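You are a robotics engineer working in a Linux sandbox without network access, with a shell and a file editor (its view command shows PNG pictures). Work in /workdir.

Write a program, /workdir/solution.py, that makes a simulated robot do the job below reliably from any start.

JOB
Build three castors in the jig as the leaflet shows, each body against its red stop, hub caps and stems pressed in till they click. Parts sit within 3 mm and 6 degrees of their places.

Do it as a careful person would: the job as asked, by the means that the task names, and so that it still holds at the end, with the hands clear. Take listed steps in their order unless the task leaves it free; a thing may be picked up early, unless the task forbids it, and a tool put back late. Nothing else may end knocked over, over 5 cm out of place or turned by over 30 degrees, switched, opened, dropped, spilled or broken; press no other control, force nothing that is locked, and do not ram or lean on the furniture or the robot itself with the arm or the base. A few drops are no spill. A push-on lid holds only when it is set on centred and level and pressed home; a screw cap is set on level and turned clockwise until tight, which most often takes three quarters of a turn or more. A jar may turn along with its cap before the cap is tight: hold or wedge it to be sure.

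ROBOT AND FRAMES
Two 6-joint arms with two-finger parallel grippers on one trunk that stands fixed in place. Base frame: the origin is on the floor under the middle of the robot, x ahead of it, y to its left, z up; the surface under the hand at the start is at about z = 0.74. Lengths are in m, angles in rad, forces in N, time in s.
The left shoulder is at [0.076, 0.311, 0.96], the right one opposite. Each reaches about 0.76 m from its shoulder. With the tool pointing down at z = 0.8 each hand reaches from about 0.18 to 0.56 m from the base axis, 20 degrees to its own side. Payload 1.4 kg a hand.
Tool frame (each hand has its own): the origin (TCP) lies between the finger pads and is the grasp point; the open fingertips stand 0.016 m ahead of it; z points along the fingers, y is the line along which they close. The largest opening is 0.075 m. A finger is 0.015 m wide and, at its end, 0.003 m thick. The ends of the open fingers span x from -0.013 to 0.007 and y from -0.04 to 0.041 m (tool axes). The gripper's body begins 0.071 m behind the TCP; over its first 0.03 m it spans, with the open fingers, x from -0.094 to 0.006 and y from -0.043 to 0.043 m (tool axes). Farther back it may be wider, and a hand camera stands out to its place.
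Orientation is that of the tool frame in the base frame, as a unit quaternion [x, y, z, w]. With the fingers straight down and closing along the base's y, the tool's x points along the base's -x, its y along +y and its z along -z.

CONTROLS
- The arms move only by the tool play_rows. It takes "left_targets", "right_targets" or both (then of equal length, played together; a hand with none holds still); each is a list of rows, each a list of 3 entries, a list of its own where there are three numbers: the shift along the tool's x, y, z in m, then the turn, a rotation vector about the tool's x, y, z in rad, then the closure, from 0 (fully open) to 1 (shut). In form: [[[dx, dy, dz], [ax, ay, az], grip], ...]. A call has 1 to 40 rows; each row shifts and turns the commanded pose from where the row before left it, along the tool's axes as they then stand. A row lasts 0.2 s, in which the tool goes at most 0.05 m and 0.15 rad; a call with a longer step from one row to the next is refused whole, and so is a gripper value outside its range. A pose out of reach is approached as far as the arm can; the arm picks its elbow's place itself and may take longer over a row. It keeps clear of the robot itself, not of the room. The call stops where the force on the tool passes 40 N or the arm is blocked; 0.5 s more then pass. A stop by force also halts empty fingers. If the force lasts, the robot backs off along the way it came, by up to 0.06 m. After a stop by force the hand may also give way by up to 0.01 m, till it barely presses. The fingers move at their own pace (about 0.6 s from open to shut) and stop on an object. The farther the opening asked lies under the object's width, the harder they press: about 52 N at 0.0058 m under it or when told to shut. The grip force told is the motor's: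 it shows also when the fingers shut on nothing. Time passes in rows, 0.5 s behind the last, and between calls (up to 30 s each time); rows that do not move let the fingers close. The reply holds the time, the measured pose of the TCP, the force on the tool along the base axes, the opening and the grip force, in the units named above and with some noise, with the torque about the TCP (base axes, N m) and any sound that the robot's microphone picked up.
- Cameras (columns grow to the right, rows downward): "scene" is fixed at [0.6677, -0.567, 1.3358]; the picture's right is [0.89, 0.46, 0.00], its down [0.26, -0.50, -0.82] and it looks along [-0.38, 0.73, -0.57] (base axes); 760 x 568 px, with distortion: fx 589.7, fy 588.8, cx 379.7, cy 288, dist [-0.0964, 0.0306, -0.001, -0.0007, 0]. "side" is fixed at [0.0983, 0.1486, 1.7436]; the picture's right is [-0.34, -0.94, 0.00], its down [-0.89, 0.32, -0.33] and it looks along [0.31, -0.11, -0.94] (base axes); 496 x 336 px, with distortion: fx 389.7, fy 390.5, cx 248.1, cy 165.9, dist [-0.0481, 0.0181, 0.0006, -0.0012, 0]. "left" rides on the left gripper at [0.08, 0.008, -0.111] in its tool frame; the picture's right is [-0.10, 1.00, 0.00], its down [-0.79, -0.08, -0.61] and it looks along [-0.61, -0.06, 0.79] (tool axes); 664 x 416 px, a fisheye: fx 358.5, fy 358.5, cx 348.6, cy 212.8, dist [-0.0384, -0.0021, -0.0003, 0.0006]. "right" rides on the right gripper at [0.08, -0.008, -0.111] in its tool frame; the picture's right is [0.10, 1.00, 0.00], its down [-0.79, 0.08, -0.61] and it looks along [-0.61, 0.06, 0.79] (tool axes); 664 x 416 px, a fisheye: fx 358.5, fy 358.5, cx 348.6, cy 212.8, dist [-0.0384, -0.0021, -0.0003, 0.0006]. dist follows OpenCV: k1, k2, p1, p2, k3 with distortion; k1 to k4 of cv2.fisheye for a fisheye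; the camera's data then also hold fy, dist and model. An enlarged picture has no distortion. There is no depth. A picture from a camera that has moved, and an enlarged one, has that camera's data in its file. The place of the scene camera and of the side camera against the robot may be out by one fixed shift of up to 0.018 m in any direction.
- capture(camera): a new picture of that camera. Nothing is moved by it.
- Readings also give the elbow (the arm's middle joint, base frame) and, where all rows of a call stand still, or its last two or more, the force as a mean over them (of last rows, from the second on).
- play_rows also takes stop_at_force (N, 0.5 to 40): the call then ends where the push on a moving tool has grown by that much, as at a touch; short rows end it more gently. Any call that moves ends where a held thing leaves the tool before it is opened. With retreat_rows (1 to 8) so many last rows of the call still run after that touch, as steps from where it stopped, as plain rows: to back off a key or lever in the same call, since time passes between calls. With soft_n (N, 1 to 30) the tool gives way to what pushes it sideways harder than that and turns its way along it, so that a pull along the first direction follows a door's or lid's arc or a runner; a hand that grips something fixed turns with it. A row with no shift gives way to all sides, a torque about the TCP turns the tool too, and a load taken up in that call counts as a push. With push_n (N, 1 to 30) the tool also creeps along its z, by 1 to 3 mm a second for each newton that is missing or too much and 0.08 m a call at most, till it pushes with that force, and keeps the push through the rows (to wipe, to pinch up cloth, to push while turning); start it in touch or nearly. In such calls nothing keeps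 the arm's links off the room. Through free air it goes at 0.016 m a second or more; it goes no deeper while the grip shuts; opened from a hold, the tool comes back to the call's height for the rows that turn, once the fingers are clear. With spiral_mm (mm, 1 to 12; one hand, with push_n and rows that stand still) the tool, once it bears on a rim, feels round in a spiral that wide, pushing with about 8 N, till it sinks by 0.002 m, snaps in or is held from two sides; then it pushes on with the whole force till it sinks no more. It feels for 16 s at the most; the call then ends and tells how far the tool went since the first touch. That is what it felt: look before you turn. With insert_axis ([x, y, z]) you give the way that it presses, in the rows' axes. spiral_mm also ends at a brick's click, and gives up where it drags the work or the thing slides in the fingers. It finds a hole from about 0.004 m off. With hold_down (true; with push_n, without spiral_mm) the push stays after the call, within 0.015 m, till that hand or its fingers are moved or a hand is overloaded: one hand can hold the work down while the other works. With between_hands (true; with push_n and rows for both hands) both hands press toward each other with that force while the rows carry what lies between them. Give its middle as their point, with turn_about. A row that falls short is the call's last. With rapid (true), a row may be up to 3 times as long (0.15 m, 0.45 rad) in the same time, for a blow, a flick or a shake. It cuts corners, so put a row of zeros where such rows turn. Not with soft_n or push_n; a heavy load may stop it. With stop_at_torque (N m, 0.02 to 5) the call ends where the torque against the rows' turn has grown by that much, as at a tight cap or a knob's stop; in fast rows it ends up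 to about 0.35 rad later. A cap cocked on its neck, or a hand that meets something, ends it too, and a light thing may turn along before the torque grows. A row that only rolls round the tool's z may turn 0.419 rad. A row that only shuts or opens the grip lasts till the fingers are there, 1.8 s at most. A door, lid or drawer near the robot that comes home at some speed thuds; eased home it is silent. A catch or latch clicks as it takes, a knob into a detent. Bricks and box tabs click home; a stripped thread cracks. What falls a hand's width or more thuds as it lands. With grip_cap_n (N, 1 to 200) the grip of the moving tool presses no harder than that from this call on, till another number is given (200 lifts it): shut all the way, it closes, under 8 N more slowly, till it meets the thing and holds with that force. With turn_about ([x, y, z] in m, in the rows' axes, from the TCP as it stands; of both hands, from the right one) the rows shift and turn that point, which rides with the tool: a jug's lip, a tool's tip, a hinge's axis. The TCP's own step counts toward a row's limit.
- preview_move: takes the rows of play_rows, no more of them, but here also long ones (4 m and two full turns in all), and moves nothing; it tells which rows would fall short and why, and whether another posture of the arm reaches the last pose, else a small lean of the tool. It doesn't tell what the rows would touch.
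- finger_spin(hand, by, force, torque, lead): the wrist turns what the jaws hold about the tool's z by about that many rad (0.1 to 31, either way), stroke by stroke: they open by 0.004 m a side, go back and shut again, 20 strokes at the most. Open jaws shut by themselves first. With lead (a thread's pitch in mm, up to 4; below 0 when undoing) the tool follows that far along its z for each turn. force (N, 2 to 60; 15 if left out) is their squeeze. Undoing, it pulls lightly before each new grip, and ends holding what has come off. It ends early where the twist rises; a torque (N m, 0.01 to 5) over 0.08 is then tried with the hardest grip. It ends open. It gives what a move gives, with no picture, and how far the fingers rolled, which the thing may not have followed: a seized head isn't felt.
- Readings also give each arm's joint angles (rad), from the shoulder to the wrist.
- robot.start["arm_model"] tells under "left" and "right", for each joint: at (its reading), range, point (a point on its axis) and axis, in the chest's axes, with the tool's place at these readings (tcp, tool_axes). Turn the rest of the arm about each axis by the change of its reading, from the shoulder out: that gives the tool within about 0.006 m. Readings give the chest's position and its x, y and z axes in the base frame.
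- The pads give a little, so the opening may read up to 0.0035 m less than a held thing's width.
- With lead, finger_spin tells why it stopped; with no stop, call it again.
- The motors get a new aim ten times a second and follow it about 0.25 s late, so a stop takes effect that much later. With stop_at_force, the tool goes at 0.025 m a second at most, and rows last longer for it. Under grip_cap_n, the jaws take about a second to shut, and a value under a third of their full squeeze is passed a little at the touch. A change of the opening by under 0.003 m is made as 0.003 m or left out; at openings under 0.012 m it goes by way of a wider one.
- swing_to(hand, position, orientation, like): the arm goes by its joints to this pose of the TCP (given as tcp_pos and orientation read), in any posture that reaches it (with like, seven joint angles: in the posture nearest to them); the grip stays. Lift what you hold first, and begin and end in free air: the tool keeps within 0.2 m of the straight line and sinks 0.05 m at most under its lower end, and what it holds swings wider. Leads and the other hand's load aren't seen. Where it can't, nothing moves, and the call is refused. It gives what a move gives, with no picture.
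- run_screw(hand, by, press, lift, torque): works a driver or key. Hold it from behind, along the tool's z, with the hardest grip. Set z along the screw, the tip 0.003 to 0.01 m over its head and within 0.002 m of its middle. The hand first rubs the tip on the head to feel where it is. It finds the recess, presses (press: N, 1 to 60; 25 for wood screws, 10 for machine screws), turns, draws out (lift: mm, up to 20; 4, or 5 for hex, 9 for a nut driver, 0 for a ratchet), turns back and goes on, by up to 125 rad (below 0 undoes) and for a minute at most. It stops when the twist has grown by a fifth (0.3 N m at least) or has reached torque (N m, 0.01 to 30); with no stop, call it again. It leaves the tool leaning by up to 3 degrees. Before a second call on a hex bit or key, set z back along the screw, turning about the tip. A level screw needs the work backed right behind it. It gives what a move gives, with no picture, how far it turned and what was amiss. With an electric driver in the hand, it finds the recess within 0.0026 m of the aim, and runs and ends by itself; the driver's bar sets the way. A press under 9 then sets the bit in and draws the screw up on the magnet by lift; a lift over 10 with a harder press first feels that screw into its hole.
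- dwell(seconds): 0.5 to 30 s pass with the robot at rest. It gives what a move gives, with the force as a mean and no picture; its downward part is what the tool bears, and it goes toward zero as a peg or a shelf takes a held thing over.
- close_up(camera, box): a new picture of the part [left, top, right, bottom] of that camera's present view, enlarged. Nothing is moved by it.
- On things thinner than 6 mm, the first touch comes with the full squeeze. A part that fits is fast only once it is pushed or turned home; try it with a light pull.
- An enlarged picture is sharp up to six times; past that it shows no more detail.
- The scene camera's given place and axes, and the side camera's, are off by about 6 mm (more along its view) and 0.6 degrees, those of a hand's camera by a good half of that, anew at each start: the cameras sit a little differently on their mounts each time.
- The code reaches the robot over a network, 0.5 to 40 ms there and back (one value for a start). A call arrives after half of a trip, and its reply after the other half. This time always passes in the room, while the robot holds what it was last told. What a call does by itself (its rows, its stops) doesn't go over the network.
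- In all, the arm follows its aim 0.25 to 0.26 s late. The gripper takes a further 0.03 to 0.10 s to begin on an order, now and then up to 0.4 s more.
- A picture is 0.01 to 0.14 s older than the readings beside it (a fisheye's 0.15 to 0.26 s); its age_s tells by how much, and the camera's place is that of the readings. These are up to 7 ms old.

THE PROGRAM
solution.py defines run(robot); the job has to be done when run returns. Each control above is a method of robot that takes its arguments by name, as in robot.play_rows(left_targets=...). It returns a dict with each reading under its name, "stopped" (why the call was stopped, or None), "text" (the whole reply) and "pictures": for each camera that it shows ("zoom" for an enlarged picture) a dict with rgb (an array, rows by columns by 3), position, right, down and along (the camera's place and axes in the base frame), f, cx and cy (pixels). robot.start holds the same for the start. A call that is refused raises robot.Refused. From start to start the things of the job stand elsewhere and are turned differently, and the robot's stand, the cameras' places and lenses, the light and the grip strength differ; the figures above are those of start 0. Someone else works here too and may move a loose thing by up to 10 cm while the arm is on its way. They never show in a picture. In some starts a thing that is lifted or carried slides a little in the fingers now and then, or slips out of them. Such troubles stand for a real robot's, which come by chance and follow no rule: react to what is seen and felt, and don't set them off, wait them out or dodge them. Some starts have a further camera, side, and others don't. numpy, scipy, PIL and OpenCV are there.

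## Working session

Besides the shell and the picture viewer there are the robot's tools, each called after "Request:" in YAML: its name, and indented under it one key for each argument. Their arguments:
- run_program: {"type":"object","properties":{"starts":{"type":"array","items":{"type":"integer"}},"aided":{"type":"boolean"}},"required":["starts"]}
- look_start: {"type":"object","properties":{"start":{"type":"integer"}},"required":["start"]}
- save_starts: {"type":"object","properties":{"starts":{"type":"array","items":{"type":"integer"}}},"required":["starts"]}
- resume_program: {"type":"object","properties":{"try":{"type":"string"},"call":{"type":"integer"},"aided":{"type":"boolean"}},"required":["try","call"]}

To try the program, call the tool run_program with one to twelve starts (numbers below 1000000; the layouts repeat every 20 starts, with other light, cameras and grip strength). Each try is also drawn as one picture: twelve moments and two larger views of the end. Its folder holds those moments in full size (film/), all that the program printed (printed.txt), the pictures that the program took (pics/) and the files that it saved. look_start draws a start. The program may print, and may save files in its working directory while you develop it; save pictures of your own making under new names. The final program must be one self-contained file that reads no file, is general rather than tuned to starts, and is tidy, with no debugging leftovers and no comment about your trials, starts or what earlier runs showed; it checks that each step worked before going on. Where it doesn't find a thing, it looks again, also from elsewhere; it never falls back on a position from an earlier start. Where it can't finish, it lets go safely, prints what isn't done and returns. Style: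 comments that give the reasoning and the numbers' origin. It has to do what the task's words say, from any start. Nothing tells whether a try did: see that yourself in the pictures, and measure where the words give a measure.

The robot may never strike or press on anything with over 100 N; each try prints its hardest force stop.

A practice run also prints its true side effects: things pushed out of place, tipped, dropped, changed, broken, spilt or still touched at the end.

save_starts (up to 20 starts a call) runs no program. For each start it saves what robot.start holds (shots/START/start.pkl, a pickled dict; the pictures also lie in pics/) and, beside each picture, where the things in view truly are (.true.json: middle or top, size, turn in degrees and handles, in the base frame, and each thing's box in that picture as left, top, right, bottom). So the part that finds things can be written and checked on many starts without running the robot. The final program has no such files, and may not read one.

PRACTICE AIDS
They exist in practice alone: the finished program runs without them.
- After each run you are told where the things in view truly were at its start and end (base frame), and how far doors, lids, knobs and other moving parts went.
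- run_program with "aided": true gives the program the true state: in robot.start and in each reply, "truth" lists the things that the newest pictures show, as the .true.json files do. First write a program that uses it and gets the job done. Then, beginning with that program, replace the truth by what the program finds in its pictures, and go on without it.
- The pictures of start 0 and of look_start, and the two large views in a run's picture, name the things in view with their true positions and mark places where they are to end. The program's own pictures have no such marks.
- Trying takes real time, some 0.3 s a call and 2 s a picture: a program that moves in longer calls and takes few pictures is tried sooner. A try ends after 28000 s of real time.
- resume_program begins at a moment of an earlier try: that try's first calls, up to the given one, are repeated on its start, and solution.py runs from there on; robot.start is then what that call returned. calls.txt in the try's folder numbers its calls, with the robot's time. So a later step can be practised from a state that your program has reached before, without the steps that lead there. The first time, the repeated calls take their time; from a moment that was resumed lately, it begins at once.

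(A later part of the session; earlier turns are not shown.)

```bash
cd /workdir; cat src/00_head.py src/10_shapes.py
```

```text
"""Builds three castors in the jig, in the order of the leaflet.

Each step is done for all three nests: axle (head down), wheel, body (against its red stop), second wheel,
hub cap, stem. The arms' readings are some millimetres out and the fits have half a millimetre of play,
so everything is placed by sight: outlines of the parts are fitted to enlarged pictures from the working
hand, and the jig, seen in the same pictures, tells where that hand truly is. Each part is looked at before
it is taken, in the fingers, and in its place; caps and stems have to be heard to click. What has been moved
or has slipped out of the fingers is searched for anew.
"""
import itertools
from collections import Counter, namedtuple
from contextlib import suppress

import cv2
import numpy as np
from scipy.spatial import ConvexHull
from scipy.spatial.transform import Rotation

MM = 0.001
DEG = np.pi / 180
EX, EY, EZ = np.eye(3)


# ---------------------------------------------------------------- rigid motions

def pose(R=np.eye(3), p=(0, 0, 0)):
    T = np.eye(4)
    T[:3, :3], T[:3, 3] = R, p
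    return T


def shift(x, y, z):
    return pose(p=(x, y, z))


def moved(T, d):
    """T carried along by d, which is given in the frame that T is given in."""
    return pose(T[:3, :3], T[:3, 3] + d)


def inv(T):
    return pose(T[:3, :3].T, -T[:3, :3].T @ T[:3, 3])


def skew(v):
    return np.array([[0, -v[2], v[1]], [v[2], 0, -v[0]], [-v[1], v[0], 0]])


def rot(v):
    return cv2.Rodrigues(np.array(v, float))[0]


def rotvec(R):
    return Rotation.from_matrix(R).as_rotvec()


def nudge(x):
    """The motion that six small numbers (shift, turn) stand for."""
    return pose(rot(x[3:]), x[:3])


def gap(A, B):
    """The six numbers with B = A @ nudge(...)."""
    D = inv(A) @ B
    return np.r_[D[:3, 3], rotvec(D[:3, :3])]


def adjoint(T):
    """Carries a nudge from T's own frame into the frame that T is given in."""
    R = T[:3, :3]
    return np.block([[R, skew(T[:3, 3]) @ R], [np.zeros((3, 3)), R]])


def apply(T, P):
    return np.asarray(P, float) @ T[:3, :3].T + T[:3, 3]


def unit(v):
    return v / (np.linalg.norm(v, axis=-1, keepdims=True) + 1e-12)


def norm(v):
    return float(np.linalg.norm(v))


def wrap(a):
    return (a + np.pi) % (2 * np.pi) - np.pi


def heading(v):
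    return float(np.arctan2(v[1], v[0]))


def nearest_rotation(M):
    U, _, V = np.linalg.svd(M)
    return U @ V


def swing(a, b):
    """The shortest turn that takes direction a to direction b."""
    c = np.cross(a, b)
    return rot(unit(c) * np.arctan2(norm(c), np.dot(a, b)))


def flat(x, y, z, yaw=0.0):
    return pose(rot(EZ * yaw), (x, y, z))


def spread(shift_sd, turn_sd):
    """Root of a pose's covariance, from standard deviations along and about its axes."""
    return np.diag(np.r_[np.broadcast_to(shift_sd, 3), np.broadcast_to(turn_sd, 3)])


# ---------------------------------------------------------------- shapes
# All sizes were measured in enlarged pictures of the hand's camera, scaled by the 50 mm wheel.

# What an edge is known by: weights on the step of log R, G, B from outside to inside, and the step
# that counts in full. Ratios of colours hardly change with shadow, exposure or colour cast.
ANY, BLUE, RED, DARK, GLOSSY, BRASS, LIGHT = range(7)
EDGE_WEIGHTS = np.array([[0, 0, 0], [-1, 0, 1], [1, -1, 0], [-1 / 3] * 3, [1, -1, 0], [1, 0, -1], [1 / 3] * 3])
EDGE_STEP = np.array([0.20, 0.35, 0.40, 0.30, 0.40, 0.35, 0.25])


class Solid:
    """A convex piece. It hides what is behind it, and the hands keep clear of it."""

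    def __init__(self, corners, pitch=4 * MM):
        hull = ConvexHull(corners)
        self.planes = np.unique(np.round(hull.equations, 6), axis=0)
        self.corners = hull.points[hull.vertices]
        self.middle = (self.corners.min(0) + self.corners.max(0)) / 2
        self.radius = np.linalg.norm(self.corners - self.middle, axis=1).max()
        points = [self.corners]
        for i, others in enumerate(hull.neighbors):
            for k, j in enumerate(others):
                if j > i and hull.equations[i, :3] @ hull.equations[j, :3] < 0.999:
                    a, b = hull.points[np.delete(hull.simplices[i], k)]
                    points.append(np.linspace(a, b, int(norm(b - a) / pitch) + 2)[1:-1])
        self.points = np.vstack(points)

    def distance(self, P):
        return (P @ self.planes[:, :3].T + self.planes[:, 3]).max(-1)

    def blocks(self, eye, P, margin):
        a = self.planes[:, :3] @ eye + self.planes[:, 3] - margin
        b = P @ self.planes[:, :3].T + self.planes[:, 3] - margin
        t = a / np.where(np.abs(a - b) < 1e-12, 1e-12, a - b)
        enter = np.where((a > 0) & (b <= 0), t, 0).max(1)
        leave = np.where((a <= 0) & (b > 0), t, 1).min(1)
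        return (enter < leave) & ~((a > 0) & (b > 0)).any(1)


def drum(r, z0, z1, x=0.0, y=0.0):
    a = np.arange(16) * np.pi / 8
    return Solid(MM * np.array([(x + r * np.cos(t), y + r * np.sin(t), z) for t in a for z in (z0, z1)]))


def block(x0, x1, y0, y1, z0, z1, pitch=4 * MM):
    return Solid(MM * np.array(list(itertools.product((x0, x1), (y0, y1), (z0, z1))), float), pitch)


class Shape:
    """A thing as the cameras see it: sampled edges, each between two faces, and its solids.

    An edge is an outline where just one of its faces is turned to the eye and a crease where both
    are. Each use is given as (kind of edge, coarsest picture that shows it in mm a pixel) or None.
    """

    def __init__(self, name, solids):
        self.name, self.solids = name, solids
        self.samples, self.limbs = np.zeros((0, 17)), []

    def add(self, P, along, face_a, face_b, outline, crease, group):
        uses = np.r_[outline or (0, 0), crease or (0, 0), group]
        columns = [np.broadcast_to(v, (len(P), 3)) for v in (P * MM, along, face_a, face_b)]
        self.samples = np.vstack([self.samples, np.hstack(columns + [np.tile(uses, (len(P), 1))])])

    def line(self, a, b, face_a, face_b, outline=None, crease=None, n=10, group=0):
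        a, b = np.array(a, float), np.array(b, float)
        self.add(np.linspace(a, b, n + 2)[1:-1], unit(b - a), face_a, face_b, outline, crease, group)

    def circle(self, r, z, face_a, face_b, outline=None, crease=None, n=48, at=(0, 0), arc=(0, 360),
               frame=np.eye(4), group=0):
        """Faces are given as the (radial, axial) parts of their normals."""
        a = np.radians(arc[0] + (np.arange(n) + 0.5) / n * (arc[1] - arc[0]))
        out = np.c_[np.cos(a), np.sin(a), 0 * a]
        R = frame[:3, :3]
        faces = [unit(out * f[0] + EZ * f[1]) @ R.T for f in (face_a, face_b)]
        self.add(apply(frame, out * r + [*at, z]), np.cross(EZ, out) @ R.T, *faces, outline, crease, group)

    def limb(self, r, z0, z1, kind, n=10, group=0):
        """The two sides of a cylinder about z, which wander with the eye."""
        self.limbs.append((r * MM, np.linspace(z0, z1, n) * MM, kind, group))

    def edges(self, eye, mm_per_pixel):
        """Points, tangents, outward directions, kinds and groups of the edges that face the eye."""
        S = self.samples
        P, along, A, B = S[:, :3], S[:, 3:6], S[:, 6:9], S[:, 9:12]
        view = unit(eye - P)
        fa, fb = (A * view).sum(1), (B * view).sum(1)
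        outline = (fa * fb <= 0) & (S[:, 13] >= mm_per_pixel)
        # A crease beside a face seen edge-on runs into the next edge, so it needs some width.
        crease = (np.minimum(fa, fb) > 0.12) & (S[:, 15] >= mm_per_pixel)
        keep = outline | crease
        rows = [np.c_[P, along, np.where(outline[:, None], A + B, A - B),
                      np.where(outline, S[:, 12], S[:, 14]), S[:, 16]][keep]]
        for r, z, kind, group in self.limbs:
            if np.hypot(*eye[:2]) > 1.5 * r:
                for side in (-1, 1):
                    a = heading(eye) + side * np.arccos(r / np.hypot(*eye[:2]))
                    out = np.array([np.cos(a), np.sin(a), 0])
                    rows.append(np.c_[out * r + np.outer(z, EZ), np.tile(np.r_[EZ, out, kind, group], (len(z), 1))])
        E = np.vstack(rows)
        for solid in self.solids:
            E = E[~solid.blocks(eye, E[:, :3], -0.7 * MM)]
        return E[:, :3], E[:, 3:6], E[:, 6:9], E[:, 9].astype(int), E[:, 10].astype(int)


UP, DOWN, OUT, IN, UP_OUT, DOWN_OUT, UP_IN = (0, 1), (0, -1), (1, 0), (-1, 0), (1, 1), (1, -1), (-1, 1)
ALWAYS = 9.0
PITCH = 90 * MM            # between nests, along the jig's y
PLATE = 10.2 * MM          # the jig's frame lies on the board, under the middle nest
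BOARD = 8.5 * MM           # the board's top over the table's
NEST_FLOOR = PLATE + 2.8 * MM
AXLE_LENGTH, WHEEL_HEIGHT, BODY_HEIGHT, CAP_HEIGHT, STEM_LENGTH = 63.4 * MM, 17 * MM, 18 * MM, 12 * MM, 46 * MM
STEM_PIN = 20 * MM         # the plain end, up to the collar, goes into the body
COLLAR = 23.6 * MM         # from the stem's outer end to its collar, which stands 2.5 mm proud of the shank
STOP_BACK = 14.5 * MM
SOCKET = np.array([-40, -23, 9]) * MM
STEM_IN_BODY = pose(rot(EY * np.pi / 2), SOCKET + EX * (STEM_PIN - STEM_LENGTH))


def jig_shape():
    top = PLATE / MM
    solids = [block(-50, 50, -144, 135, 0, top, 10 * MM)]
    for y in (-90, 0, 90):
        solids.append(block(2.5, 14.5, y - 39, y - 27, top, top + 35.5))
    s = Shape('jig', solids)
    # The nests' rings as full drums, and as walls in short pieces for looking at what stands inside.
    s.rings = [drum(30, top, top + 9.2, y=y) for y in (-90, 0, 90)]
    s.walls = [Solid(MM * np.array([(r * np.cos(t), y + r * np.sin(t), z)
                                    for r in (26, 30) for z in (top, top + 9.2) for t in (a, a + np.pi / 6)]))
               for a in np.arange(12) * np.pi / 6 for y in (-90, 0, 90)]
    for k, y in enumerate((-90, 0, 90)):
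        ring = dict(at=(0, y), group=k)
        s.circle(29.94, top, OUT, DOWN, (BLUE, ALWAYS), **ring)
        s.circle(29.94, top + 9.2, UP, OUT, (BLUE, ALWAYS), (ANY, 0.25), **ring)
        s.circle(25.55, top + 8.3, UP_IN, IN, None, (ANY, 0.25), **ring)
        s.circle(10.57, top + 0.65, IN, DOWN, (BLUE, ALWAYS), n=24, **ring)
        # The stop's edges are rounded, which draws its outline in by 0.3 mm.
        corners = [(2.7, y - 38.9), (14.15, y - 38.9), (14.15, y - 27.1), (2.7, y - 27.1)]
        normals = [-EY, EX, EY, -EX]
        for i, (a, b) in enumerate(zip(corners, corners[1:] + corners[:1])):
            s.line((*a, top + 35.3), (*b, top + 35.3), EZ, normals[i], (RED, ALWAYS), n=6, group=k)
            s.line((*a, top + 11), (*a, top + 35), normals[i], normals[i - 1], (RED, ALWAYS), n=10, group=k)
    return s


def wheel_shape():
    s = Shape('wheel', [drum(25, 1.8, 15.2), drum(23.2, 0, 17)])
    s.circle(21.15, 17, UP, IN, (LIGHT, ALWAYS), (LIGHT, ALWAYS), n=72)
    s.circle(23.2, 17, UP, UP_OUT, (ANY, ALWAYS), None)
    s.circle(25, 15.2, UP_OUT, OUT, (ANY, ALWAYS), (ANY, 0.3))
    s.circle(25, 1.8, OUT, DOWN_OUT, (ANY, ALWAYS))
    s.circle(23.2, 0, DOWN_OUT, DOWN, (ANY, 0.3))
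    s.circle(9, 17.1, UP, OUT, (ANY, 0.3), None, n=24)
    s.circle(4.35, 15.9, UP_IN, IN, (LIGHT, 0.3), (LIGHT, 0.3), n=20)
    s.limb(25, 3, 14, ANY, 6)
    return s


def body_shape():
    """Origin in the bore on the underside; the socket looks along -x."""
    a, b = np.array([-26.1, -12.2]), np.array([2.0, -22.3])
    arc = [heading(p) % (2 * np.pi) + side * np.arccos(20 / norm(p)) for p, side in ((b, 1), (a, -1))]
    arc[0] -= 2 * np.pi
    tb, ta = [20 * np.array([np.cos(t), np.sin(t)]) for t in arc]
    rim = [20 * np.array([np.cos(t), np.sin(t)]) for t in np.linspace(*arc, 11)] + [a, b]
    s = Shape('body', [Solid(MM * np.array([(*p, z) for p in rim for z in (0, 18)])), block(-40, 2, -34, -12, 0, 18)])
    s.circle(19.75, 18, UP, OUT, (DARK, ALWAYS), (ANY, 0.3), n=48, arc=np.degrees(arc))
    s.circle(19.92, 0.4, OUT, DOWN, (DARK, ALWAYS), (ANY, 0.3), n=48, arc=np.degrees(arc))
    chain = [ta, a, (-40, -12.2), (-40, -34), (2, -34), b, tb]
    normals = [unit(np.array([q[1] - p[1], p[0] - q[0], 0])) for p, q in zip(chain, chain[1:])]
    for p, q, face in zip(chain, chain[1:], normals):
        n = int(norm(np.subtract(q, p)) / 1.8)
        s.line((*p, 18) - 0.12 * face, (*q, 18) - 0.12 * face, EZ, face, (DARK, ALWAYS), (ANY, 0.3), n)
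        s.line((*p, 0.25), (*q, 0.25), face, -EZ, (DARK, ALWAYS), (ANY, 0.3), n)
    for i in (2, 3, 4):
        corner = np.array(chain[i]) - 0.3 * (normals[i] + normals[i - 1])[:2]
        s.line((*corner, 0), (*corner, 18), normals[i], normals[i - 1], (DARK, ALWAYS), n=8)
    for z, face in ((18, UP), (0, DOWN)):
        s.circle(4.66, z, face, IN, (LIGHT, 0.7), (LIGHT, 0.3), n=24)
    s.circle(5.2, -0.3, UP, IN, (ANY, 0.3), (ANY, 0.3), n=72, frame=pose(rot(-EY * np.pi / 2), SOCKET / MM), group=1)
    return s


def axle_shape():
    """Origin under the head, z towards the tip."""
    s = Shape('axle', [drum(10, 0, 2.6), drum(4, 0, 63.4)])
    s.circle(9.3, 0, DOWN_OUT, DOWN, (ANY, 0.3), (ANY, 0.2), n=32, group=1)
    s.circle(10, 0.6, OUT, DOWN_OUT, (ANY, ALWAYS), (ANY, 0.2), n=32, group=1)
    s.circle(9.95, 2.6, UP, OUT, (ANY, ALWAYS), (ANY, 0.3), n=32, group=1)
    s.circle(4, 61.8, UP_OUT, OUT, (ANY, ALWAYS), (ANY, 0.3), n=16, group=2)
    s.circle(2.5, 63.4, UP, UP_OUT, (ANY, ALWAYS), (ANY, 0.3), n=16, group=2)
    s.limb(4, 5, 60, ANY, 24)
    return s


def cap_shape():
    s = Shape('cap', [drum(11, 0, 8.5), drum(9.5, 8, 11)])
    s.circle(10.95, 0.3, OUT, DOWN, (GLOSSY, ALWAYS))
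    s.circle(10.97, 8.1, (1, 0.4), OUT, (GLOSSY, ALWAYS), None)
    s.circle(9.5, 11, UP, (1, 0.4), (GLOSSY, ALWAYS), (ANY, 0.15))
    s.limb(10.92, 1, 7.5, GLOSSY, 6)
    s.circle(5.4, 0, DOWN, (-1, -1), (ANY, 0.3), (ANY, 0.3), n=24, group=1)
    return s


def stem_shape():
    """Origin at the end with the brass ring, z towards the plain end."""
    s = Shape('stem', [drum(5.5, 0.5, 24), drum(8, 23.6, 26), drum(5, 26, 45.5)])
    s.circle(4.5, 0, DOWN_OUT, DOWN, (ANY, ALWAYS), (ANY, 0.3), n=20)
    s.circle(5.52, 1, OUT, DOWN_OUT, (ANY, ALWAYS), (ANY, 0.3), n=20)
    s.circle(5.55, 5.05, (1, -0.01), (1, 0.01), None, (BRASS, ALWAYS), n=24, group=1)
    s.circle(5.55, 8.1, (1, 0.01), (1, -0.01), None, (BRASS, ALWAYS), n=24, group=1)
    s.circle(8, 23.6, OUT, DOWN, (ANY, ALWAYS), (ANY, 0.3), n=32)
    s.circle(8, 25.7, UP, OUT, (ANY, ALWAYS), (ANY, 0.3), n=32)
    s.circle(4.95, 44.6, UP_OUT, OUT, (ANY, ALWAYS), None, n=20, group=2)
    s.circle(3.5, 46, UP, UP_OUT, (ANY, ALWAYS), None, n=20, group=2)
    s.limb(5.53, 2, 22, ANY, 12)
    s.limb(5.02, 28, 44, ANY, 10, group=2)
    return s


JIG, WHEEL, BODY, AXLE, CAP, STEM = jig_shape(), wheel_shape(), body_shape(), axle_shape(), cap_shape(), stem_shape()


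# A finger's cross-sections in the tool frame: z, x of its back, y of its pad and of its outside (mm).
FINGER = [(16, -6, 0, 2.0), (-13, -32.5, 0.4, 7.5), (-41, -60, 1.8, 18.5), (-50, -96, 2, 21), (-71, -96, 2.5, 25)]
FINGER_FRONT = 6
PADS = EZ * 12 * MM        # the middle of the pads
WIDEST = 75 * MM


def finger_solids(side):
    rings = [[(x, side * y, z) for x in (FINGER_FRONT, back) for y in (pad, outside)]
             for z, back, pad, outside in FINGER]
    return [Solid(MM * np.vstack(rings[i:j]), pitch * MM) for i, j, pitch in ((0, 2, 2), (1, 3, 4), (2, 5, 6))]


FINGERS = {side: finger_solids(side) for side in (-1, 1)}
# The slide, the wrist, the camera's boom and the camera (either hand's).
PALM = [block(-96, 8, -43, 43, -93, -71, 8 * MM), block(-125, -13, -33, 33, -250, -93, 15 * MM),
        block(-15, 80, -14, 14, -130, -116, 8 * MM), block(70, 110, -22, 22, -142, -103, 8 * MM)]


def hand_solids(opening):
    """(solid, pose in the tool frame) for the whole hand."""
    return ([(s, shift(0, side * opening / 2, 0)) for side in (-1, 1) for s in FINGERS[side]]
            + [(s, np.eye(4)) for s in PALM])


def open_fingers_shape():
    """The outline of the wide open fingers, by which the camera's true place on the hand is found."""
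    s = Shape('fingers', [])
    outline = [((5.7, 2.3, 14), (5.7, 6.9, -12), (1, 0, 0), (-0.5, 1, 0.2), 16),
               ((5.7, 8.3, -16), (5.7, 17.4, -38), (1, 0, 0), (-0.5, 1, 0.4), 12),
               ((5, 0.45, 15.8), (-5, 0.25, 15.8), (0, -1, 0), (0, 0, 1), 10),
               ((-7, 0, 14.5), (-28, 0.7, -8), (0, -1, 0), (-1, 0, 1), 20)]
    for side in (-1, 1):
        at, flip = EY * side * WIDEST / 2 / MM, np.array([1, side, 1])
        for a, b, face_a, face_b, n in outline:
            s.line(at + flip * a, at + flip * b, flip * face_a, flip * face_b, (DARK, ALWAYS), n=n, group=side)
    return s


OPEN_FINGERS = open_fingers_shape()
```

```bash
cd /workdir; cat src/20_vision.py src/25_search.py
```

```text
# ---------------------------------------------------------------- pictures

class Picture:
    def __init__(self, data):
        self.rgb = np.asarray(data['rgb'], np.float32)
        self.height, self.width = self.rgb.shape[:2]
        self.read_pose = pose(nearest_rotation(np.column_stack([data[k] for k in ('right', 'down', 'along')])),
                              data['position'])
        self.f = np.array([data['f'], data.get('fy', data['f'])])
        self.centre = np.array([data['cx'], data['cy']])
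        self.model, self.k = data.get('model'), data.get('dist')
        # Steel mirrors what it lies on and may stand out by a mere 5 %. Enlarged, surfaces are
        # smooth enough for such a step to count, as far as the picture's grain allows.
        log = cv2.GaussianBlur(np.log(self.rgb[::4] + 10), (5, 1), 1.2)
        grain = np.median(np.abs(log[:, 4:] - log[:, :-4]).max(2))
        self.faint = EDGE_STEP[ANY] if self.model else np.clip(6 * grain, 0.07, EDGE_STEP[ANY])

    def project(self, P):
        """Pixels of points given in the camera's frame (right, down, along)."""
        x, y, z, k = P[..., 0], P[..., 1], P[..., 2], self.k
        if self.model == 'fisheye':
            r = np.hypot(x, y) + 1e-12
            t = np.minimum(np.arctan2(r, z), 1.6)
            s = t * (1 + t**2 * (k[0] + t**2 * (k[1] + t**2 * (k[2] + t**2 * k[3])))) / r
            x, y = x * s, y * s
        else:
            x, y = x / np.maximum(z, MM), y / np.maximum(z, MM)
            if self.model == 'radial':
                r2 = x * x + y * y
                s = 1 + r2 * (k[0] + r2 * (k[1] + r2 * k[4]))
                x, y = (x * s + 2 * k[2] * x * y + k[3] * (r2 + 2 * x * x),
                        y * s + k[2] * (r2 + 2 * y * y) + 2 * k[3] * x * y)
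        return np.stack([x, y], -1) * self.f + self.centre

    def rays(self, pixels):
        m = (np.asarray(pixels, float) - self.centre) / self.f
        guess = m.copy()
        for _ in range(10):
            if self.model == 'fisheye':
                t = np.linalg.norm(guess, axis=-1, keepdims=True)
                ray = np.concatenate([unit(guess) * np.sin(t), np.cos(t)], -1)
            else:
                ray = np.concatenate([guess, np.ones_like(guess[..., :1])], -1)
            guess += m - (self.project(ray) - self.centre) / self.f
        return unit(ray)

    def shows(self, P, border=4):
        u = self.project(P)
        inside = ((u >= border) & (u < [self.width - border, self.height - border])).all(-1)
        # The fisheye's image circle ends about 61 degrees off its axis.
        return inside & (unit(P)[..., 2] > np.cos(60 * DEG))

    def sample(self, pixels):
        grid = np.ascontiguousarray(pixels, np.float32)
        return cv2.remap(self.rgb, grid, None, cv2.INTER_LINEAR, borderMode=cv2.BORDER_REPLICATE)


def hidden(P, cover, margin=0.7 * MM):
    """Which points (camera frame) lie behind any of the (solid, pose in the camera frame) pairs."""
    out = np.zeros(len(P), bool)
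    rays, depth = unit(P), np.linalg.norm(P, axis=1)
    for solid, T in cover:
        c, reach = apply(T, solid.middle), solid.radius + margin
        along = rays @ c
        near = ~out & (c @ c - along**2 < reach**2) & (along - reach < depth) & (along + reach > 0)
        if near.any():
            back = inv(T)
            out[near] = solid.blocks(back[:3, 3], apply(back, P[near]), margin)
    return out


def visible_edges(picture, shape, T, cover, border=4):
    """The shape's edges in this picture: points, pixels, outward normals in the picture, kinds, groups."""
    eye = inv(T)[:3, 3]
    P, along, out, kind, group = shape.edges(eye, norm(eye) / picture.f[0] / MM)
    C = apply(T, P)
    keep = picture.shows(C, border)
    keep[keep] = ~hidden(C[keep], cover)
    P, C, along, out = P[keep], C[keep], along[keep] @ T[:3, :3].T, out[keep] @ T[:3, :3].T
    u = picture.project(C)
    tangent = unit(picture.project(C + 0.1 * MM * along) - u)
    normal = tangent[:, ::-1] * [-1, 1]
    normal *= np.where(((picture.project(C + 0.1 * MM * out) - u) * normal).sum(1) < 0, -1, 1)[:, None]
    return P, u, normal, kind[keep], group[keep]


def edge_candidates(picture, u, normal, kind, reach):
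    """For each sample the few best colour steps along its normal: their offsets and merits (0 to 1)."""
    s = np.arange(-np.ceil(reach) - 3, np.ceil(reach) + 3.1, 0.5)
    line = u[:, None] + s[:, None] * normal[:, None]
    tangent = (normal[:, ::-1] * [-1, 1])[:, None]
    colour = sum(picture.sample(line + k * tangent) for k in (-1.2, 0, 1.2)) / 3
    colour = cv2.GaussianBlur(colour, (9, 1), 1.2)
    # The place is taken from the plain slope, since that of the logarithm leans to the dark side.
    slope = np.linalg.norm(np.gradient(colour, axis=1), axis=2)
    log = np.log(colour + 10)
    step = np.roll(log, 4, 1) - np.roll(log, -4, 1)
    # Seen at a grazing angle, glossy red mirrors the room and turns grey; so in close-ups any step counts a bit.
    plain = ((kind == ANY) + 0.5 * (kind == GLOSSY) * (picture.model is None)) / picture.faint
    merit = np.maximum(plain[:, None] * np.abs(step).max(2),
                       np.einsum('nkc,nc->nk', step, EDGE_WEIGHTS[kind] / EDGE_STEP[kind, None]))
    before, after = np.roll(slope, 1, 1), np.roll(slope, -1, 1)
    peak = (slope >= before) & (slope > after) & (np.abs(s) <= reach)
    merit = np.where(peak, np.maximum(merit - 0.2, 0), 0)
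    offset = s + 0.25 * (before - after) / np.minimum(before - 2 * slope + after, -1e-6)
    best = np.argsort(-merit, axis=1)[:, :5]
    return np.take_along_axis(offset, best, 1), np.tanh(1.5 * np.take_along_axis(merit, best, 1))


class Fit:
    """A shape's pose in the camera's frame, fitted to the edges in pictures taken from one place.

    T is the pose, cov its covariance (own frame), count the number of edge samples that should
    show and share the part of them that is borne out by the pictures.
    """

    def __init__(self, pictures, shape, guess, root, cover=()):
        self.pictures, self.shape, self.guess, self.root, self.cover = pictures, shape, guess, root, cover
        self.T, self.cov, self.count, self.share = guess, root @ root.T, 0, 0.0
        self.borne, self.groups = np.zeros(0), np.zeros(0, int)
        z = np.zeros(root.shape[1])
        doubt = np.eye(len(z))
        for stage in range(5):
            found = self.search(z, doubt, 2.5)
            if found is None:
                return
            J, offset, merit, blur = found
            starts = [(z, max(blur / 4, 1.0))]
            if blur > 2.5:
                # The pose is unsure by more than the edges lie apart: set out from the best of many tries.
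                tries = np.random.default_rng(stage).normal(size=(300, len(z))) @ doubt.T * 1.2
                width = max(blur / 3, 1.5)
                few = slice(None, None, max(1, len(J) // 150))
                agreed = self.agreement(offset[few] - (tries @ J[few].T)[..., None], merit[few], width).sum(1)
                starts += [(z + tries[i], width) for i in np.argsort(-agreed)[:5]]
            results = [self.settle(J, offset + (J @ z)[:, None], merit, z0, width, max(0.6, blur / 8))
                       for z0, width in starts]
            _, new, information = max(results, key=lambda r: r[0])
            step = np.abs(J @ (new - z)).max()
            z, doubt = new, doubt * min(0.4, 1.0 / blur if step < 4 else 0.4)
            if blur < 2.5 and step < 0.7:
                break
        found = self.search(z, doubt * 0, 2.5)
        if found is not None:
            self.T, self.cov = guess @ nudge(root @ z), root @ np.linalg.inv(information) @ root.T
            # The same without the guess, for what the pictures tell by themselves.
            self.own_cov = root @ np.linalg.inv(information - 0.999 * np.eye(len(z))) @ root.T
            self.borne = self.agreement(found[1], found[2], 1.0)
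            self.count, self.share = len(self.borne), float(self.borne.mean())

    def __bool__(self):
        """Whether the thing is there: where it is not, grain and shadows bear out a third of its edges at most."""
        return self.count >= 20 and self.share > 0.42

    @staticmethod
    def agreement(residual, merit, width):
        return (merit * np.exp(-0.5 * (residual / width)**2)).max(-1)

    def search(self, z, doubt, least):
        T = self.guess @ nudge(self.root @ z)
        parts, groups, blur = [], [], 0.0
        for picture in self.pictures:
            P, u, normal, kind, group = visible_edges(picture, self.shape, T, self.cover)
            if len(P) < 4:
                continue
            J = np.column_stack([((picture.project(apply(T @ nudge(e), P)) - u) * normal).sum(1)
                                 for e in np.eye(6) * 1e-5]) / 1e-5 @ self.root
            sd = np.percentile(np.linalg.norm(J @ doubt, axis=1), 80)
            parts.append((J, *edge_candidates(picture, u, normal, kind, min(least + 2.5 * sd, 45))))
            groups.append(group)
            blur = max(blur, min(sd, 18))
        if sum(map(len, groups)) < 12:
            return None
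        self.groups = np.concatenate(groups)
        return (*[np.vstack(p) for p in zip(*parts)], blur)

    def settle(self, J, offset, merit, z, width, final):
        """Least squares in which each sample leans to its nearest good candidate, ever more narrowly."""
        # Neighbouring samples err alike, so all of them together count as 60 free ones at most.
        worth = min(1.0, 60 / len(J))
        for w in np.r_[np.geomspace(max(width, final), final, 6), final, final]:
            residual = offset - (J @ z)[:, None]
            lean = merit * np.exp(-0.5 * (residual / (1.5 * w))**2)
            lean /= lean.sum(1, keepdims=True) + 0.15
            scale = worth / min(w, 1.5)**2
            information = scale * (J.T * lean.sum(1)) @ J + np.eye(len(z))
            z = z + np.linalg.solve(information, scale * J.T @ (lean * residual).sum(1) - z)
        score = worth * self.agreement(offset - (J @ z)[:, None], merit, 1.5 * final).sum() - 0.25 * z @ z
        return score, z, information


def clearness(*fits):
    """How well these fits bear a thing out, as a whole and in its least clear feature."""
    fits = [fit for fit in fits if fit.count >= 20]
    if not fits:
        return 0.0
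    borne, groups = np.concatenate([fit.borne for fit in fits]), np.concatenate([fit.groups for fit in fits])
    features = [1.6 * borne[groups == g].mean() for g in set(groups) if (groups == g).sum() > 7]
    return float(min([borne.mean(), *features]))


# ---------------------------------------------------------------- searching

TABLE_Z = 0.74    # in the base frame, as the task gives it; only the first search leans on it


def ground_grid(x0, x1, y0, y1, step, z):
    x, y = np.meshgrid(np.arange(x0, x1, step), np.arange(y0, y1, step))
    return np.stack([x, y, np.full_like(x, z)], -1)


def peaks(score, count, apart):
    """Index pairs of the highest spots of a map, at least so many cells apart."""
    score, out = score.copy(), []
    for _ in range(count):
        i, j = np.unravel_index(np.argmax(score), score.shape)
        out.append((i, j))
        score[max(i - apart, 0):i + apart + 1, max(j - apart, 0):j + apart + 1] = -np.inf
    return out


def find_jig(picture, camera, cover=()):
    """The best Fit of the jig anywhere in a picture whose camera is roughly at this base frame pose."""
    step = 3 * MM
    grid = ground_grid(0.1, 0.9, -0.55, 0.65, step, TABLE_Z + BOARD + PLATE + 6 * MM)
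    P = apply(inv(camera), grid)
    colour = np.log(picture.sample(picture.project(P)) + 10)
    blue = np.clip(colour[..., 2] - colour[..., 0], 0, 1) * picture.shows(P)
    r = np.hypot(*np.mgrid[-14:15, -14:15]) * step / MM

    def mean(low, high):
        band = ((r >= low) & (r < high)).astype(np.float32)
        return cv2.filter2D(blue.astype(np.float32), -1, band / band.sum())

    # A nest is a blue ring, round a bare middle, on a bare plate; a blue floor has neither.
    ring = cv2.dilate(np.clip(mean(13, 28) - 0.75 * mean(33, 42) - 0.25 * mean(0, 8), 0, None), np.ones((3, 3)))
    yaws = np.arange(-90, 90, 4) * DEG
    rows = []
    for yaw in yaws:
        d = np.array([-np.sin(yaw), np.cos(yaw)]) * PITCH / step
        rows.append(sum(np.sqrt(cv2.warpAffine(ring, np.c_[np.eye(2), k * d], ring.shape[::-1])) for k in (-1, 0, 1)))
    rows = np.array(rows)
    fits = []
    for i, j in peaks(rows.max(0), 3, 12):
        for about in (0, np.pi):
            guess = inv(camera) @ flat(*grid[i, j, :2], TABLE_Z + BOARD, yaws[rows[:, i, j].argmax()] + about)
            depth = np.r_[unit(inv(guess)[:3, 3]) * 15 * MM, 0, 0, 0]
            fits.append(Fit([picture], JIG, guess, np.c_[spread(3 * MM, 2.5 * DEG), depth], cover))
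    return max(fits, key=lambda f: f.share**2 * f.count)
```

```bash
cd /workdir; cat src/30_arm.py
```

```text
# ---------------------------------------------------------------- arms

JOINTS = [0, 1, 3, 4, 5, 6]                    # of the seven that are read, the third is a dummy
STRAIGHT = np.array([0, 0, 0, 0, np.pi / 2, 0])
FINGERS_DOWN = np.diag([-1.0, 1.0, -1.0])
ROW_UNITS = np.repeat([0.1 * MM, 0.01 * DEG], 3)
STIFFNESS = np.array([80, 80, 80, 10, 10, 10])  # N m/rad: motor torque over lag, pressing on the board
# Rad by which friction keeps a sliding joint short of its aim (give or take 3 mrad): when it is idle,
# and more for each N m that it bears.
FRICTION = np.array([3.7, 2.2, 2, 3.2, 3.8, 4.5]) * 1e-3
RUBBING = np.array([0, 1.12, 0.95, 3.5, 3.5, 0]) * 1e-3
DROOP = 0.022                                   # the share of the arm's weight that its motors do not allow for
FLEX = np.array([1.5, 1.5, 1.5, 9, 12, 12]) * 1e-3   # rad/(N m) that a link gives behind its motor
PLAY = np.array([2.5, 0.7, 0.7, 1.2, 1.5, 1.0]) * 1e-3   # rad of backlash and such that no model tells
# The robot halts a hand that nears the slab under its shoulders. The slab's front and top in the chest's
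# frame, and the balls (tool frame, radius) that have to keep off it, were mapped with preview_move.
SLAB_FRONT, SLAB_TOP, PEDESTAL = 0.16, -0.12, 0.05
BULK = np.array([(80, 0, -111, 32), *[(x, y, z, r) for x, z, r in ((0, 16, 18), (-20, -71, 38), (-96, -71, 38))
                                      for y in (-42, 42)]]) * MM
SLAB = block(-100, SLAB_FRONT / MM + 4, -400, 400, -200, SLAB_TOP / MM + 4, 20 * MM)


class Trouble(Exception):
    """A step did not go as it should have."""


class Stopped(Trouble):
    """The robot ended a move early."""


class Hopeless(Trouble):
    """Another try would not help."""


class Linkage:
    """An arm as its readings describe it, in the chest's frame: a turret, three parallel joints, a wrist."""

    def __init__(self, model):
        at, point, axis, ends = (np.array(model[k], float)[JOINTS] for k in ('at', 'point', 'axis', 'range'))
        tool = nearest_rotation(np.transpose(model['tool_axes']))
        self.foot = np.r_[point[0, :2], point[1, 2]]
        self.inset = norm(point[1] - self.foot)
        self.upper, self.fore = norm(point[2] - point[1]), norm(point[3] - point[2])
        side = np.cross(EZ, unit((point[3] - self.foot) * [1, 1, 0]))
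        link = rot(side * at[1:4].sum()) @ EZ
        self.sign = np.sign([axis[0, 2], *(axis[1:4] @ side), axis[4] @ np.cross(link, side), -axis[5] @ tool[:, 2]])
        forearm = point[3] - point[2]
        self.crook = np.arctan2(forearm @ np.cross(side, EZ), forearm[2]) - at[1] - at[2]
        self.link = (point[4] - point[3]) @ link
        self.offset = tool.T @ (model['tcp'] - point[3] - self.link * link)
        self.low, self.high = np.sort((ends - STRAIGHT[:, None]) * self.sign[:, None]).T

    def angles(self, read):
        return self.sign * (np.array(read)[JOINTS] - STRAIGHT)

    def forward(self, a):
        """The tool's pose, and the axis of each joint and a point on it."""
        turret = rot(EZ * a[0])
        slopes = np.cumsum(a[1:4]) + [0, self.crook, 0]
        lengths = np.c_[[self.upper, self.fore, self.link]]
        steps = (np.outer(np.sin(slopes), turret[:, 0]) + np.outer(np.cos(slopes), EZ)) * lengths
        points = np.cumsum(np.vstack([self.foot, self.inset * turret[:, 0], steps, np.zeros(3)]), 0)
        pitched = turret @ rot(EY * (slopes[2] - np.pi))
        leaned = pitched @ rot(EX * a[4])
        R = leaned @ rot(EZ * a[5]) @ FINGERS_DOWN
        axes = np.array([EZ, *[turret[:, 1]] * 3, pitched[:, 0], leaned[:, 2]])
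        return pose(R, points[5] + R @ self.offset), axes, points

    def inverse(self, T):
        """The angles that put the tool there, with the elbow up; None beyond the arm's length."""
        centre = T[:3, 3] - T[:3, :3] @ self.offset - self.foot
        turret = heading(centre)
        M = rot(-EZ * turret) @ T[:3, :3] @ FINGERS_DOWN
        slope = np.pi + np.arctan2(M[0, 2], M[2, 2])
        out = np.hypot(*centre[:2]) - self.inset - self.link * np.sin(slope)
        up = centre[2] - self.link * np.cos(slope)
        c = (out**2 + up**2 - self.upper**2 - self.fore**2) / (2 * self.upper * self.fore)
        if abs(c) > 0.999:
            return None
        bend = np.arccos(c)
        shoulder = np.arctan2(out, up) - np.arctan2(self.fore * np.sin(bend), self.upper + self.fore * c)
        elbow = bend - self.crook
        return np.array([turret, shoulder, elbow, slope - shoulder - elbow,
                         -np.arcsin(np.clip(M[1, 2], -1, 1)), np.arctan2(M[1, 0], M[1, 1])])

    def drawn_in(self, outward):
        """The angles with the hand ahead of its shoulder, turned outward by so much, about as high as at the start."""
        turret = rot(EZ * np.sign(self.foot[1]) * outward)
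        return self.inverse(pose(turret @ FINGERS_DOWN, self.foot + turret @ (0.27, 0, 0.02)))

    def bend(self, a):
        return a[2] + self.crook

    def room(self, a):
        """How far the nearest joint is from its end; the stretched elbow counts as an end."""
        return min((a - self.low).min(), (self.high - a).min(), self.bend(a) - 0.25)

    def off_body(self, a):
        """How far the hand is from where the robot would halt it."""
        P = apply(self.forward(a)[0], BULK[:, :3])
        slab = np.linalg.norm(np.maximum(P[:, ::2] - [SLAB_FRONT, SLAB_TOP], 0), axis=1)
        pedestal = np.linalg.norm(P[:, :2] - self.foot[:2], axis=1) - PEDESTAL
        return (np.minimum(slab, pedestal) - BULK[:, 3]).min()

    def weight(self, a):
        """Gravity's torque on each joint, from rough masses; the calibration takes up their errors."""
        T, axes, p = self.forward(a)
        centres = np.array([(p[1] + p[2]) / 2, (p[2] + p[3]) / 2, p[4], p[5], apply(T, (-0.04, 0, -0.09))])
        masses = np.array([1.3, 1.0, 0.45, 0.4, 0.7])
        beyond = np.triu(np.ones((6, 5)), -1) * masses
        arms = beyond @ centres - beyond.sum(1)[:, None] * p
        return (np.cross(arms, -9.81 * EZ) * axes).sum(1)


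class Calibration:
    """Where the hand truly is in the jig's frame, learnt from every picture that shows the jig.

    The unknowns are the chest's pose (6), the zero of each joint (6), how much more each link sags
    than usual (6) and the camera's place on the hand (6).
    """

    def __init__(self, linkage, chest, mount):
        self.linkage, self.chest_guess, self.mount_guess = linkage, chest, mount
        self.prior = np.diag(np.r_[0.03, 0.03, 0.015, 0.003, 0.003, 0.08, 0.015, 0.025, 0.025, 0.04, 0.04, 0.06,
                                   FLEX * 0.5, [3 * MM] * 3, [0.3 * DEG] * 3]**2)
        self.sightings = []
        self.adopt(np.zeros(24), self.prior)

    def adopt(self, x, cov):
        self.x, self.cov = x, cov
        self.chest, self.mount = self.chest_guess @ nudge(x[:6]), self.mount_guess @ nudge(x[18:])

    def set_mount(self, mount, cov):
        self.mount_guess, self.prior[18:, 18:] = mount, cov
        self.adopt(np.r_[self.x[:18], np.zeros(6)], self.prior)

    def error(self, weight):
        return self.x[6:12] + (FLEX + self.x[12:18]) * weight

    def frames(self, a, weight=None):
        """The tool's pose, and each joint's twist (shift of the jig's origin, turn) as a column."""
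        T, axes, points = self.linkage.forward(a + self.error(self.linkage.weight(a) if weight is None else weight))
        axes = axes @ self.chest[:3, :3].T
        return self.chest @ T, np.hstack([np.cross(apply(self.chest, points), axes), axes]).T

    def solve(self, T):
        a = self.linkage.inverse(inv(self.chest) @ T)
        return None if a is None else a - self.error(self.linkage.weight(a - self.x[6:12]))

    def linear(self, a, weight):
        T, twists = self.frames(a, weight)
        camera = T @ self.mount
        H = np.hstack([adjoint(self.chest), twists, twists * weight, adjoint(camera)])
        return camera, H, (twists * PLAY**2) @ twists.T

    def camera(self, a):
        """The camera's pose at these readings, and its covariance as a twist of the jig's frame."""
        camera, H, play = self.linear(a, self.linkage.weight(a))
        return camera, H @ self.cov @ H.T + play

    def learn(self, a, camera, cov):
        self.sightings.append((a, self.linkage.weight(a), camera, cov))
        for _ in range(4 if len(self.sightings) < 8 else 1):
            information = np.linalg.inv(self.prior)
            pull = -information @ self.x
            for a, weight, seen, cov in self.sightings:
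                expected, H, play = self.linear(a, weight)
                miss = gap(np.eye(4), seen @ inv(expected))
                W = np.linalg.inv(cov + play)
                if len(self.sightings) > 4:
                    W /= 1 + miss @ W @ miss / 30    # a wild sighting counts for little
                information, pull = information + H.T @ W @ H, pull + H.T @ W @ miss
            cov = np.linalg.inv(information)
            self.adopt(self.x + cov @ pull, cov)


class Arm:
    """Moves one arm by aims for its joints, since friction, stiffness and sag are all a matter of joints."""

    def __init__(self, robot, side):
        self.robot, self.side, self.clicks = robot, side, 0
        self.linkage = Linkage(robot.start['arm_model'][side])
        self.chest = pose(nearest_rotation(np.transpose(robot.start['chest axes'])), robot.start['chest position'])
        self.habit = np.zeros((2, 6))    # how each joint's lag has lately differed from the usual, sliding down and up
        self.read(robot.start)
        self.lose_step()
        self.lens = Picture(robot.start['pictures'][side])
        self.calibration = Calibration(self.linkage, self.chest, inv(self.read_pose) @ self.lens.read_pose)
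        self.drift = np.eye(4)       # what the last picture showed beyond the calibration
        self.closure, self.squeeze = 0.0, 200
        self.held, self.grip, self.grasp = None, None, None    # the part, the grip on it, its pose in the tool's frame
        self.clearness = 1.0         # how well the held part showed last

    def call(self, control, **arguments):
        try:
            reply = getattr(self.robot, control)(**arguments)
        except self.robot.Refused as refusal:
            self.in_step = False
            raise Trouble(f'{control} was refused: {refusal}') from None
        sounds = [line for line in reply['text'].splitlines() if line.startswith('heard')]
        self.clicks += sum('snap' in sound or 'click' in sound for sound in sounds)
        return reply

    def read(self, reply):
        self.reply = reply
        self.opening = reply[self.side + '_opening']
        turn = Rotation.from_quat(reply[self.side + '_orientation']).as_matrix()
        self.read_pose = pose(turn, reply[self.side + '_tcp_pos'])
        # The angles are rounded to 1 mrad, the TCP to 0.1 mm: it gives the long links another digit.
        a = self.linkage.angles(reply[self.side + '_joint angles'])
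        T, axes, points = self.linkage.forward(a)
        J = np.cross(axes, T[:3, 3] - points).T
        miss = apply(inv(self.chest), self.read_pose[:3, 3]) - T[:3, 3]
        self.angles = a + J.T @ np.linalg.solve(J @ J.T + 0.02 * np.eye(3), miss)

    def tool(self, a=None):
        return self.drift @ self.calibration.frames(self.angles if a is None else a)[0]

    def solve(self, T, room=0.03):
        a = self.calibration.solve(inv(self.drift) @ T)
        return a if a is not None and self.linkage.room(a) > room else None

    def levers(self, point):
        """How a point of the hand moves, and how the hand turns, for each joint."""
        twists = self.calibration.frames(self.angles)[1]
        return np.vstack([twists[:3] - skew(point) @ twists[3:], twists[3:]])

    def lose_step(self):
        self.habit *= 0
        self.aim, self.in_step = self.angles + self.bias, False
        self.command = self.linkage.forward(self.aim)[0]

    def get_in_step(self):
        """Rows are relative to a commanded pose that no reading tells; swing_to sets it outright."""
        if self.in_step:
            return
        self.habit *= 0
        aim = self.angles + self.bias
        T = self.chest @ self.linkage.forward(aim)[0]
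        T[:3, 3] = T[:3, 3].round(4)
        try:
            self.read(self.call('swing_to', hand=self.side, position=T[:3, 3].tolist(),
                                orientation=Rotation.from_matrix(T[:3, :3]).as_quat().tolist(),
                                like=self.reply[self.side + '_joint angles']))
        except Trouble:
            return     # it is refused close to the robot's body; rows that are a little off lead away from there
        self.aim, self.command, self.in_step = aim, inv(self.chest) @ T, True

    def play(self, aims, opening=None, rest=1):
        """One row for each aim, then rows of rest."""
        aims = list(aims) + [aims[-1] if len(aims) else self.aim] * rest
        if opening is not None:
            self.closure = float(np.clip(1 - opening / WIDEST, 0, 1))
        rows = []
        for aim in aims:
            start = self.command
            step = gap(start, self.linkage.forward(aim)[0])
            parts = int(max(norm(step[:3]) / 0.047, norm(step[3:]) / 0.145)) + 1
            for k in range(1, parts + 1):
                # The robot rounds a row to 0.1 mm and 0.01 degrees; what is rounded off goes into the next one.
                row = gap(self.command, start @ nudge(step * k / parts))
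                row = (row / ROW_UNITS).round() * ROW_UNITS * (aim is not self.aim)
                self.command = self.command @ nudge(row)
                rows.append([*row.reshape(2, 3).tolist(), self.closure])
            self.aim = aim
        self.aim = self.aim.copy()
        for first in range(0, len(rows), 40):
            targets = {self.side + '_targets': rows[first:first + 40]}
            self.read(self.call('play_rows', **targets, grip_cap_n=self.squeeze))
            # A row that falls short is no stop, but it leaves the commanded pose unknown all the same.
            reason = self.reply['stopped'] or next((key for key in self.reply if 'out of reach' in key), None)
            if reason:
                self.lose_step()
                raise Stopped(reason)

    def band(self, a):
        """How far the aim is ahead of each joint while it slides down and while it slides up."""
        weight = self.linkage.weight(a)
        friction = np.outer((-1, 1), FRICTION + RUBBING * np.abs(weight))
        return np.sort(friction - DROOP * weight / STIFFNESS + self.habit, 0)

    @property
    def bias(self):
        return self.band(self.angles).mean(0)

    def follow(self, path, pace=30 * MM, free=True, opening=None):
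        """Goes through these angles at up to `pace` a row, each aim ahead of its joint by the friction."""
        path = np.array([self.angles, *path])
        # A joint's turn is counted as the way it takes the tool; the wrist's somewhat more, for the turn itself.
        way = np.r_[0, np.cumsum(np.abs(np.diff(path, axis=0) * [0.5, 0.45, 0.4, 0.3, 0.3, 0.25]).max(1) + 1e-9)]
        rows = int(way[-1] / pace * 1.5) + 2
        marks = way[-1] * (1 - np.cos(np.linspace(0, np.pi, rows + 1))) / 2
        points = np.column_stack([np.interp(marks, way, column) for column in path.T])
        lag, aims, slid = self.bias, [], np.zeros(6)
        for before, point in zip(points, points[1:]):
            low, high = self.band(point)
            lag = np.clip(lag + (point - before) / 3e-3 * (high - low), low, high)
            slid = np.where(slid * (point - before) < 0, 0, slid) + point - before
            aims.append(point + lag)
        self.play(aims, opening)
        if free:
            # Friction differs from arm to arm, so each joint that slid tells it anew:
            # slowly within the usual scatter, quickly beyond it.
            short = points[-1] - self.angles
            lesson = 0.6 * np.clip(short, -0.02, 0.02) - 0.45 * np.clip(short, -0.006, 0.006)
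            self.habit = np.clip(self.habit + np.array([slid < -0.003, slid > 0.003]) * lesson, -0.012, 0.012)
            self.in_step &= np.abs(short).max() < 0.03
            note('landed', short * 1e3) if np.abs(short).max() > 0.012 else None  # DEV

    def line(self, start, end):
        """The angles along a straight line of the tool."""
        step = gap(start, end)
        count = int(max(norm(step[:3]) / 0.01, norm(step[3:]) / 0.05)) + 1
        path = [self.solve(start @ nudge(step * k / count), 0.0) for k in range(1, count + 1)]
        if any(a is None for a in path):
            raise Trouble('the way leads out of reach')
        return path

    def glide(self, T, pace=10 * MM, free=True):
        self.follow(self.line(self.tool(), T), pace, free)

    def rise(self, height, pace=8 * MM):
        """The first part of the way is as upright as the arm's reach allows, to get clear of things."""
        clear, top = (self.tool(self.raised(self.angles, h)) for h in (height / 3, height))
        self.follow(self.line(self.tool(), clear) + self.line(clear, top), pace)

    def raised(self, a, height):
        """The angles with the hand that much higher, drawn in towards the shoulder if need be."""
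        T = moved(self.tool(a), EZ * height)
        inward = unit((apply(self.calibration.chest, self.linkage.foot) - T[:3, 3]) * [1, 1, 0])
        for back in np.arange(0, 0.15, 0.01):
            b = self.solve(moved(T, inward * back))
            if b is not None:
                return b
        return a

    def steer(self, point, *steps):
        """The angles that shift a point of the hand by each of these short steps, with the last two
        joints left alone: asked for a mere few mrad, they would stick and then jump by a millimetre."""
        links = np.array([[1, 0, 0], [0, 1, 0], [0, 0, 1], [0, -1, -1], [0, 0, 0], [0, 0, 0]])
        J = self.levers(point)[:3] @ links
        return [self.angles + links @ np.linalg.solve(J, step) for step in steps]

    def relax(self):
        """Takes any load off the hand, so that it stays where it is when the fingers let go."""
        self.play(np.linspace(self.aim, self.angles + self.bias, 3)[1:], rest=0)

    def set_opening(self, opening, relaxed=True):
        """The fingers' motor shakes the arm, and joints that are still being pulled along would creep on."""
        self.play([self.angles + self.bias if relaxed else self.aim] * 3, opening, rest=0)

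    def pushing(self, point, force):
        """How far beyond their place the joints are to be aimed to push with this force at this point.

        The wrist is so soft (0.2 N/mm sideways) that a push by a shifted tool pose would twist the work."""
        return (self.levers(point)[:3].T @ force) * (1 / STIFFNESS + FLEX)

    def give(self, point, force):
        """How much farther than it is the point is read while it pushes with this force."""
        J = self.levers(point)[:3]
        return J @ (J.T @ force * FLEX)

    def load(self, point):
        """The force that the hand exerts at this point, from the joints' lag; friction blurs it by 2 N."""
        lag, blur = self.aim - self.angles - self.bias, np.ptp(self.band(self.angles), axis=0) + 1e-3
        return np.linalg.lstsq(self.levers(point)[:3].T / (STIFFNESS * blur)[:, None], lag / blur, rcond=None)[0]
```

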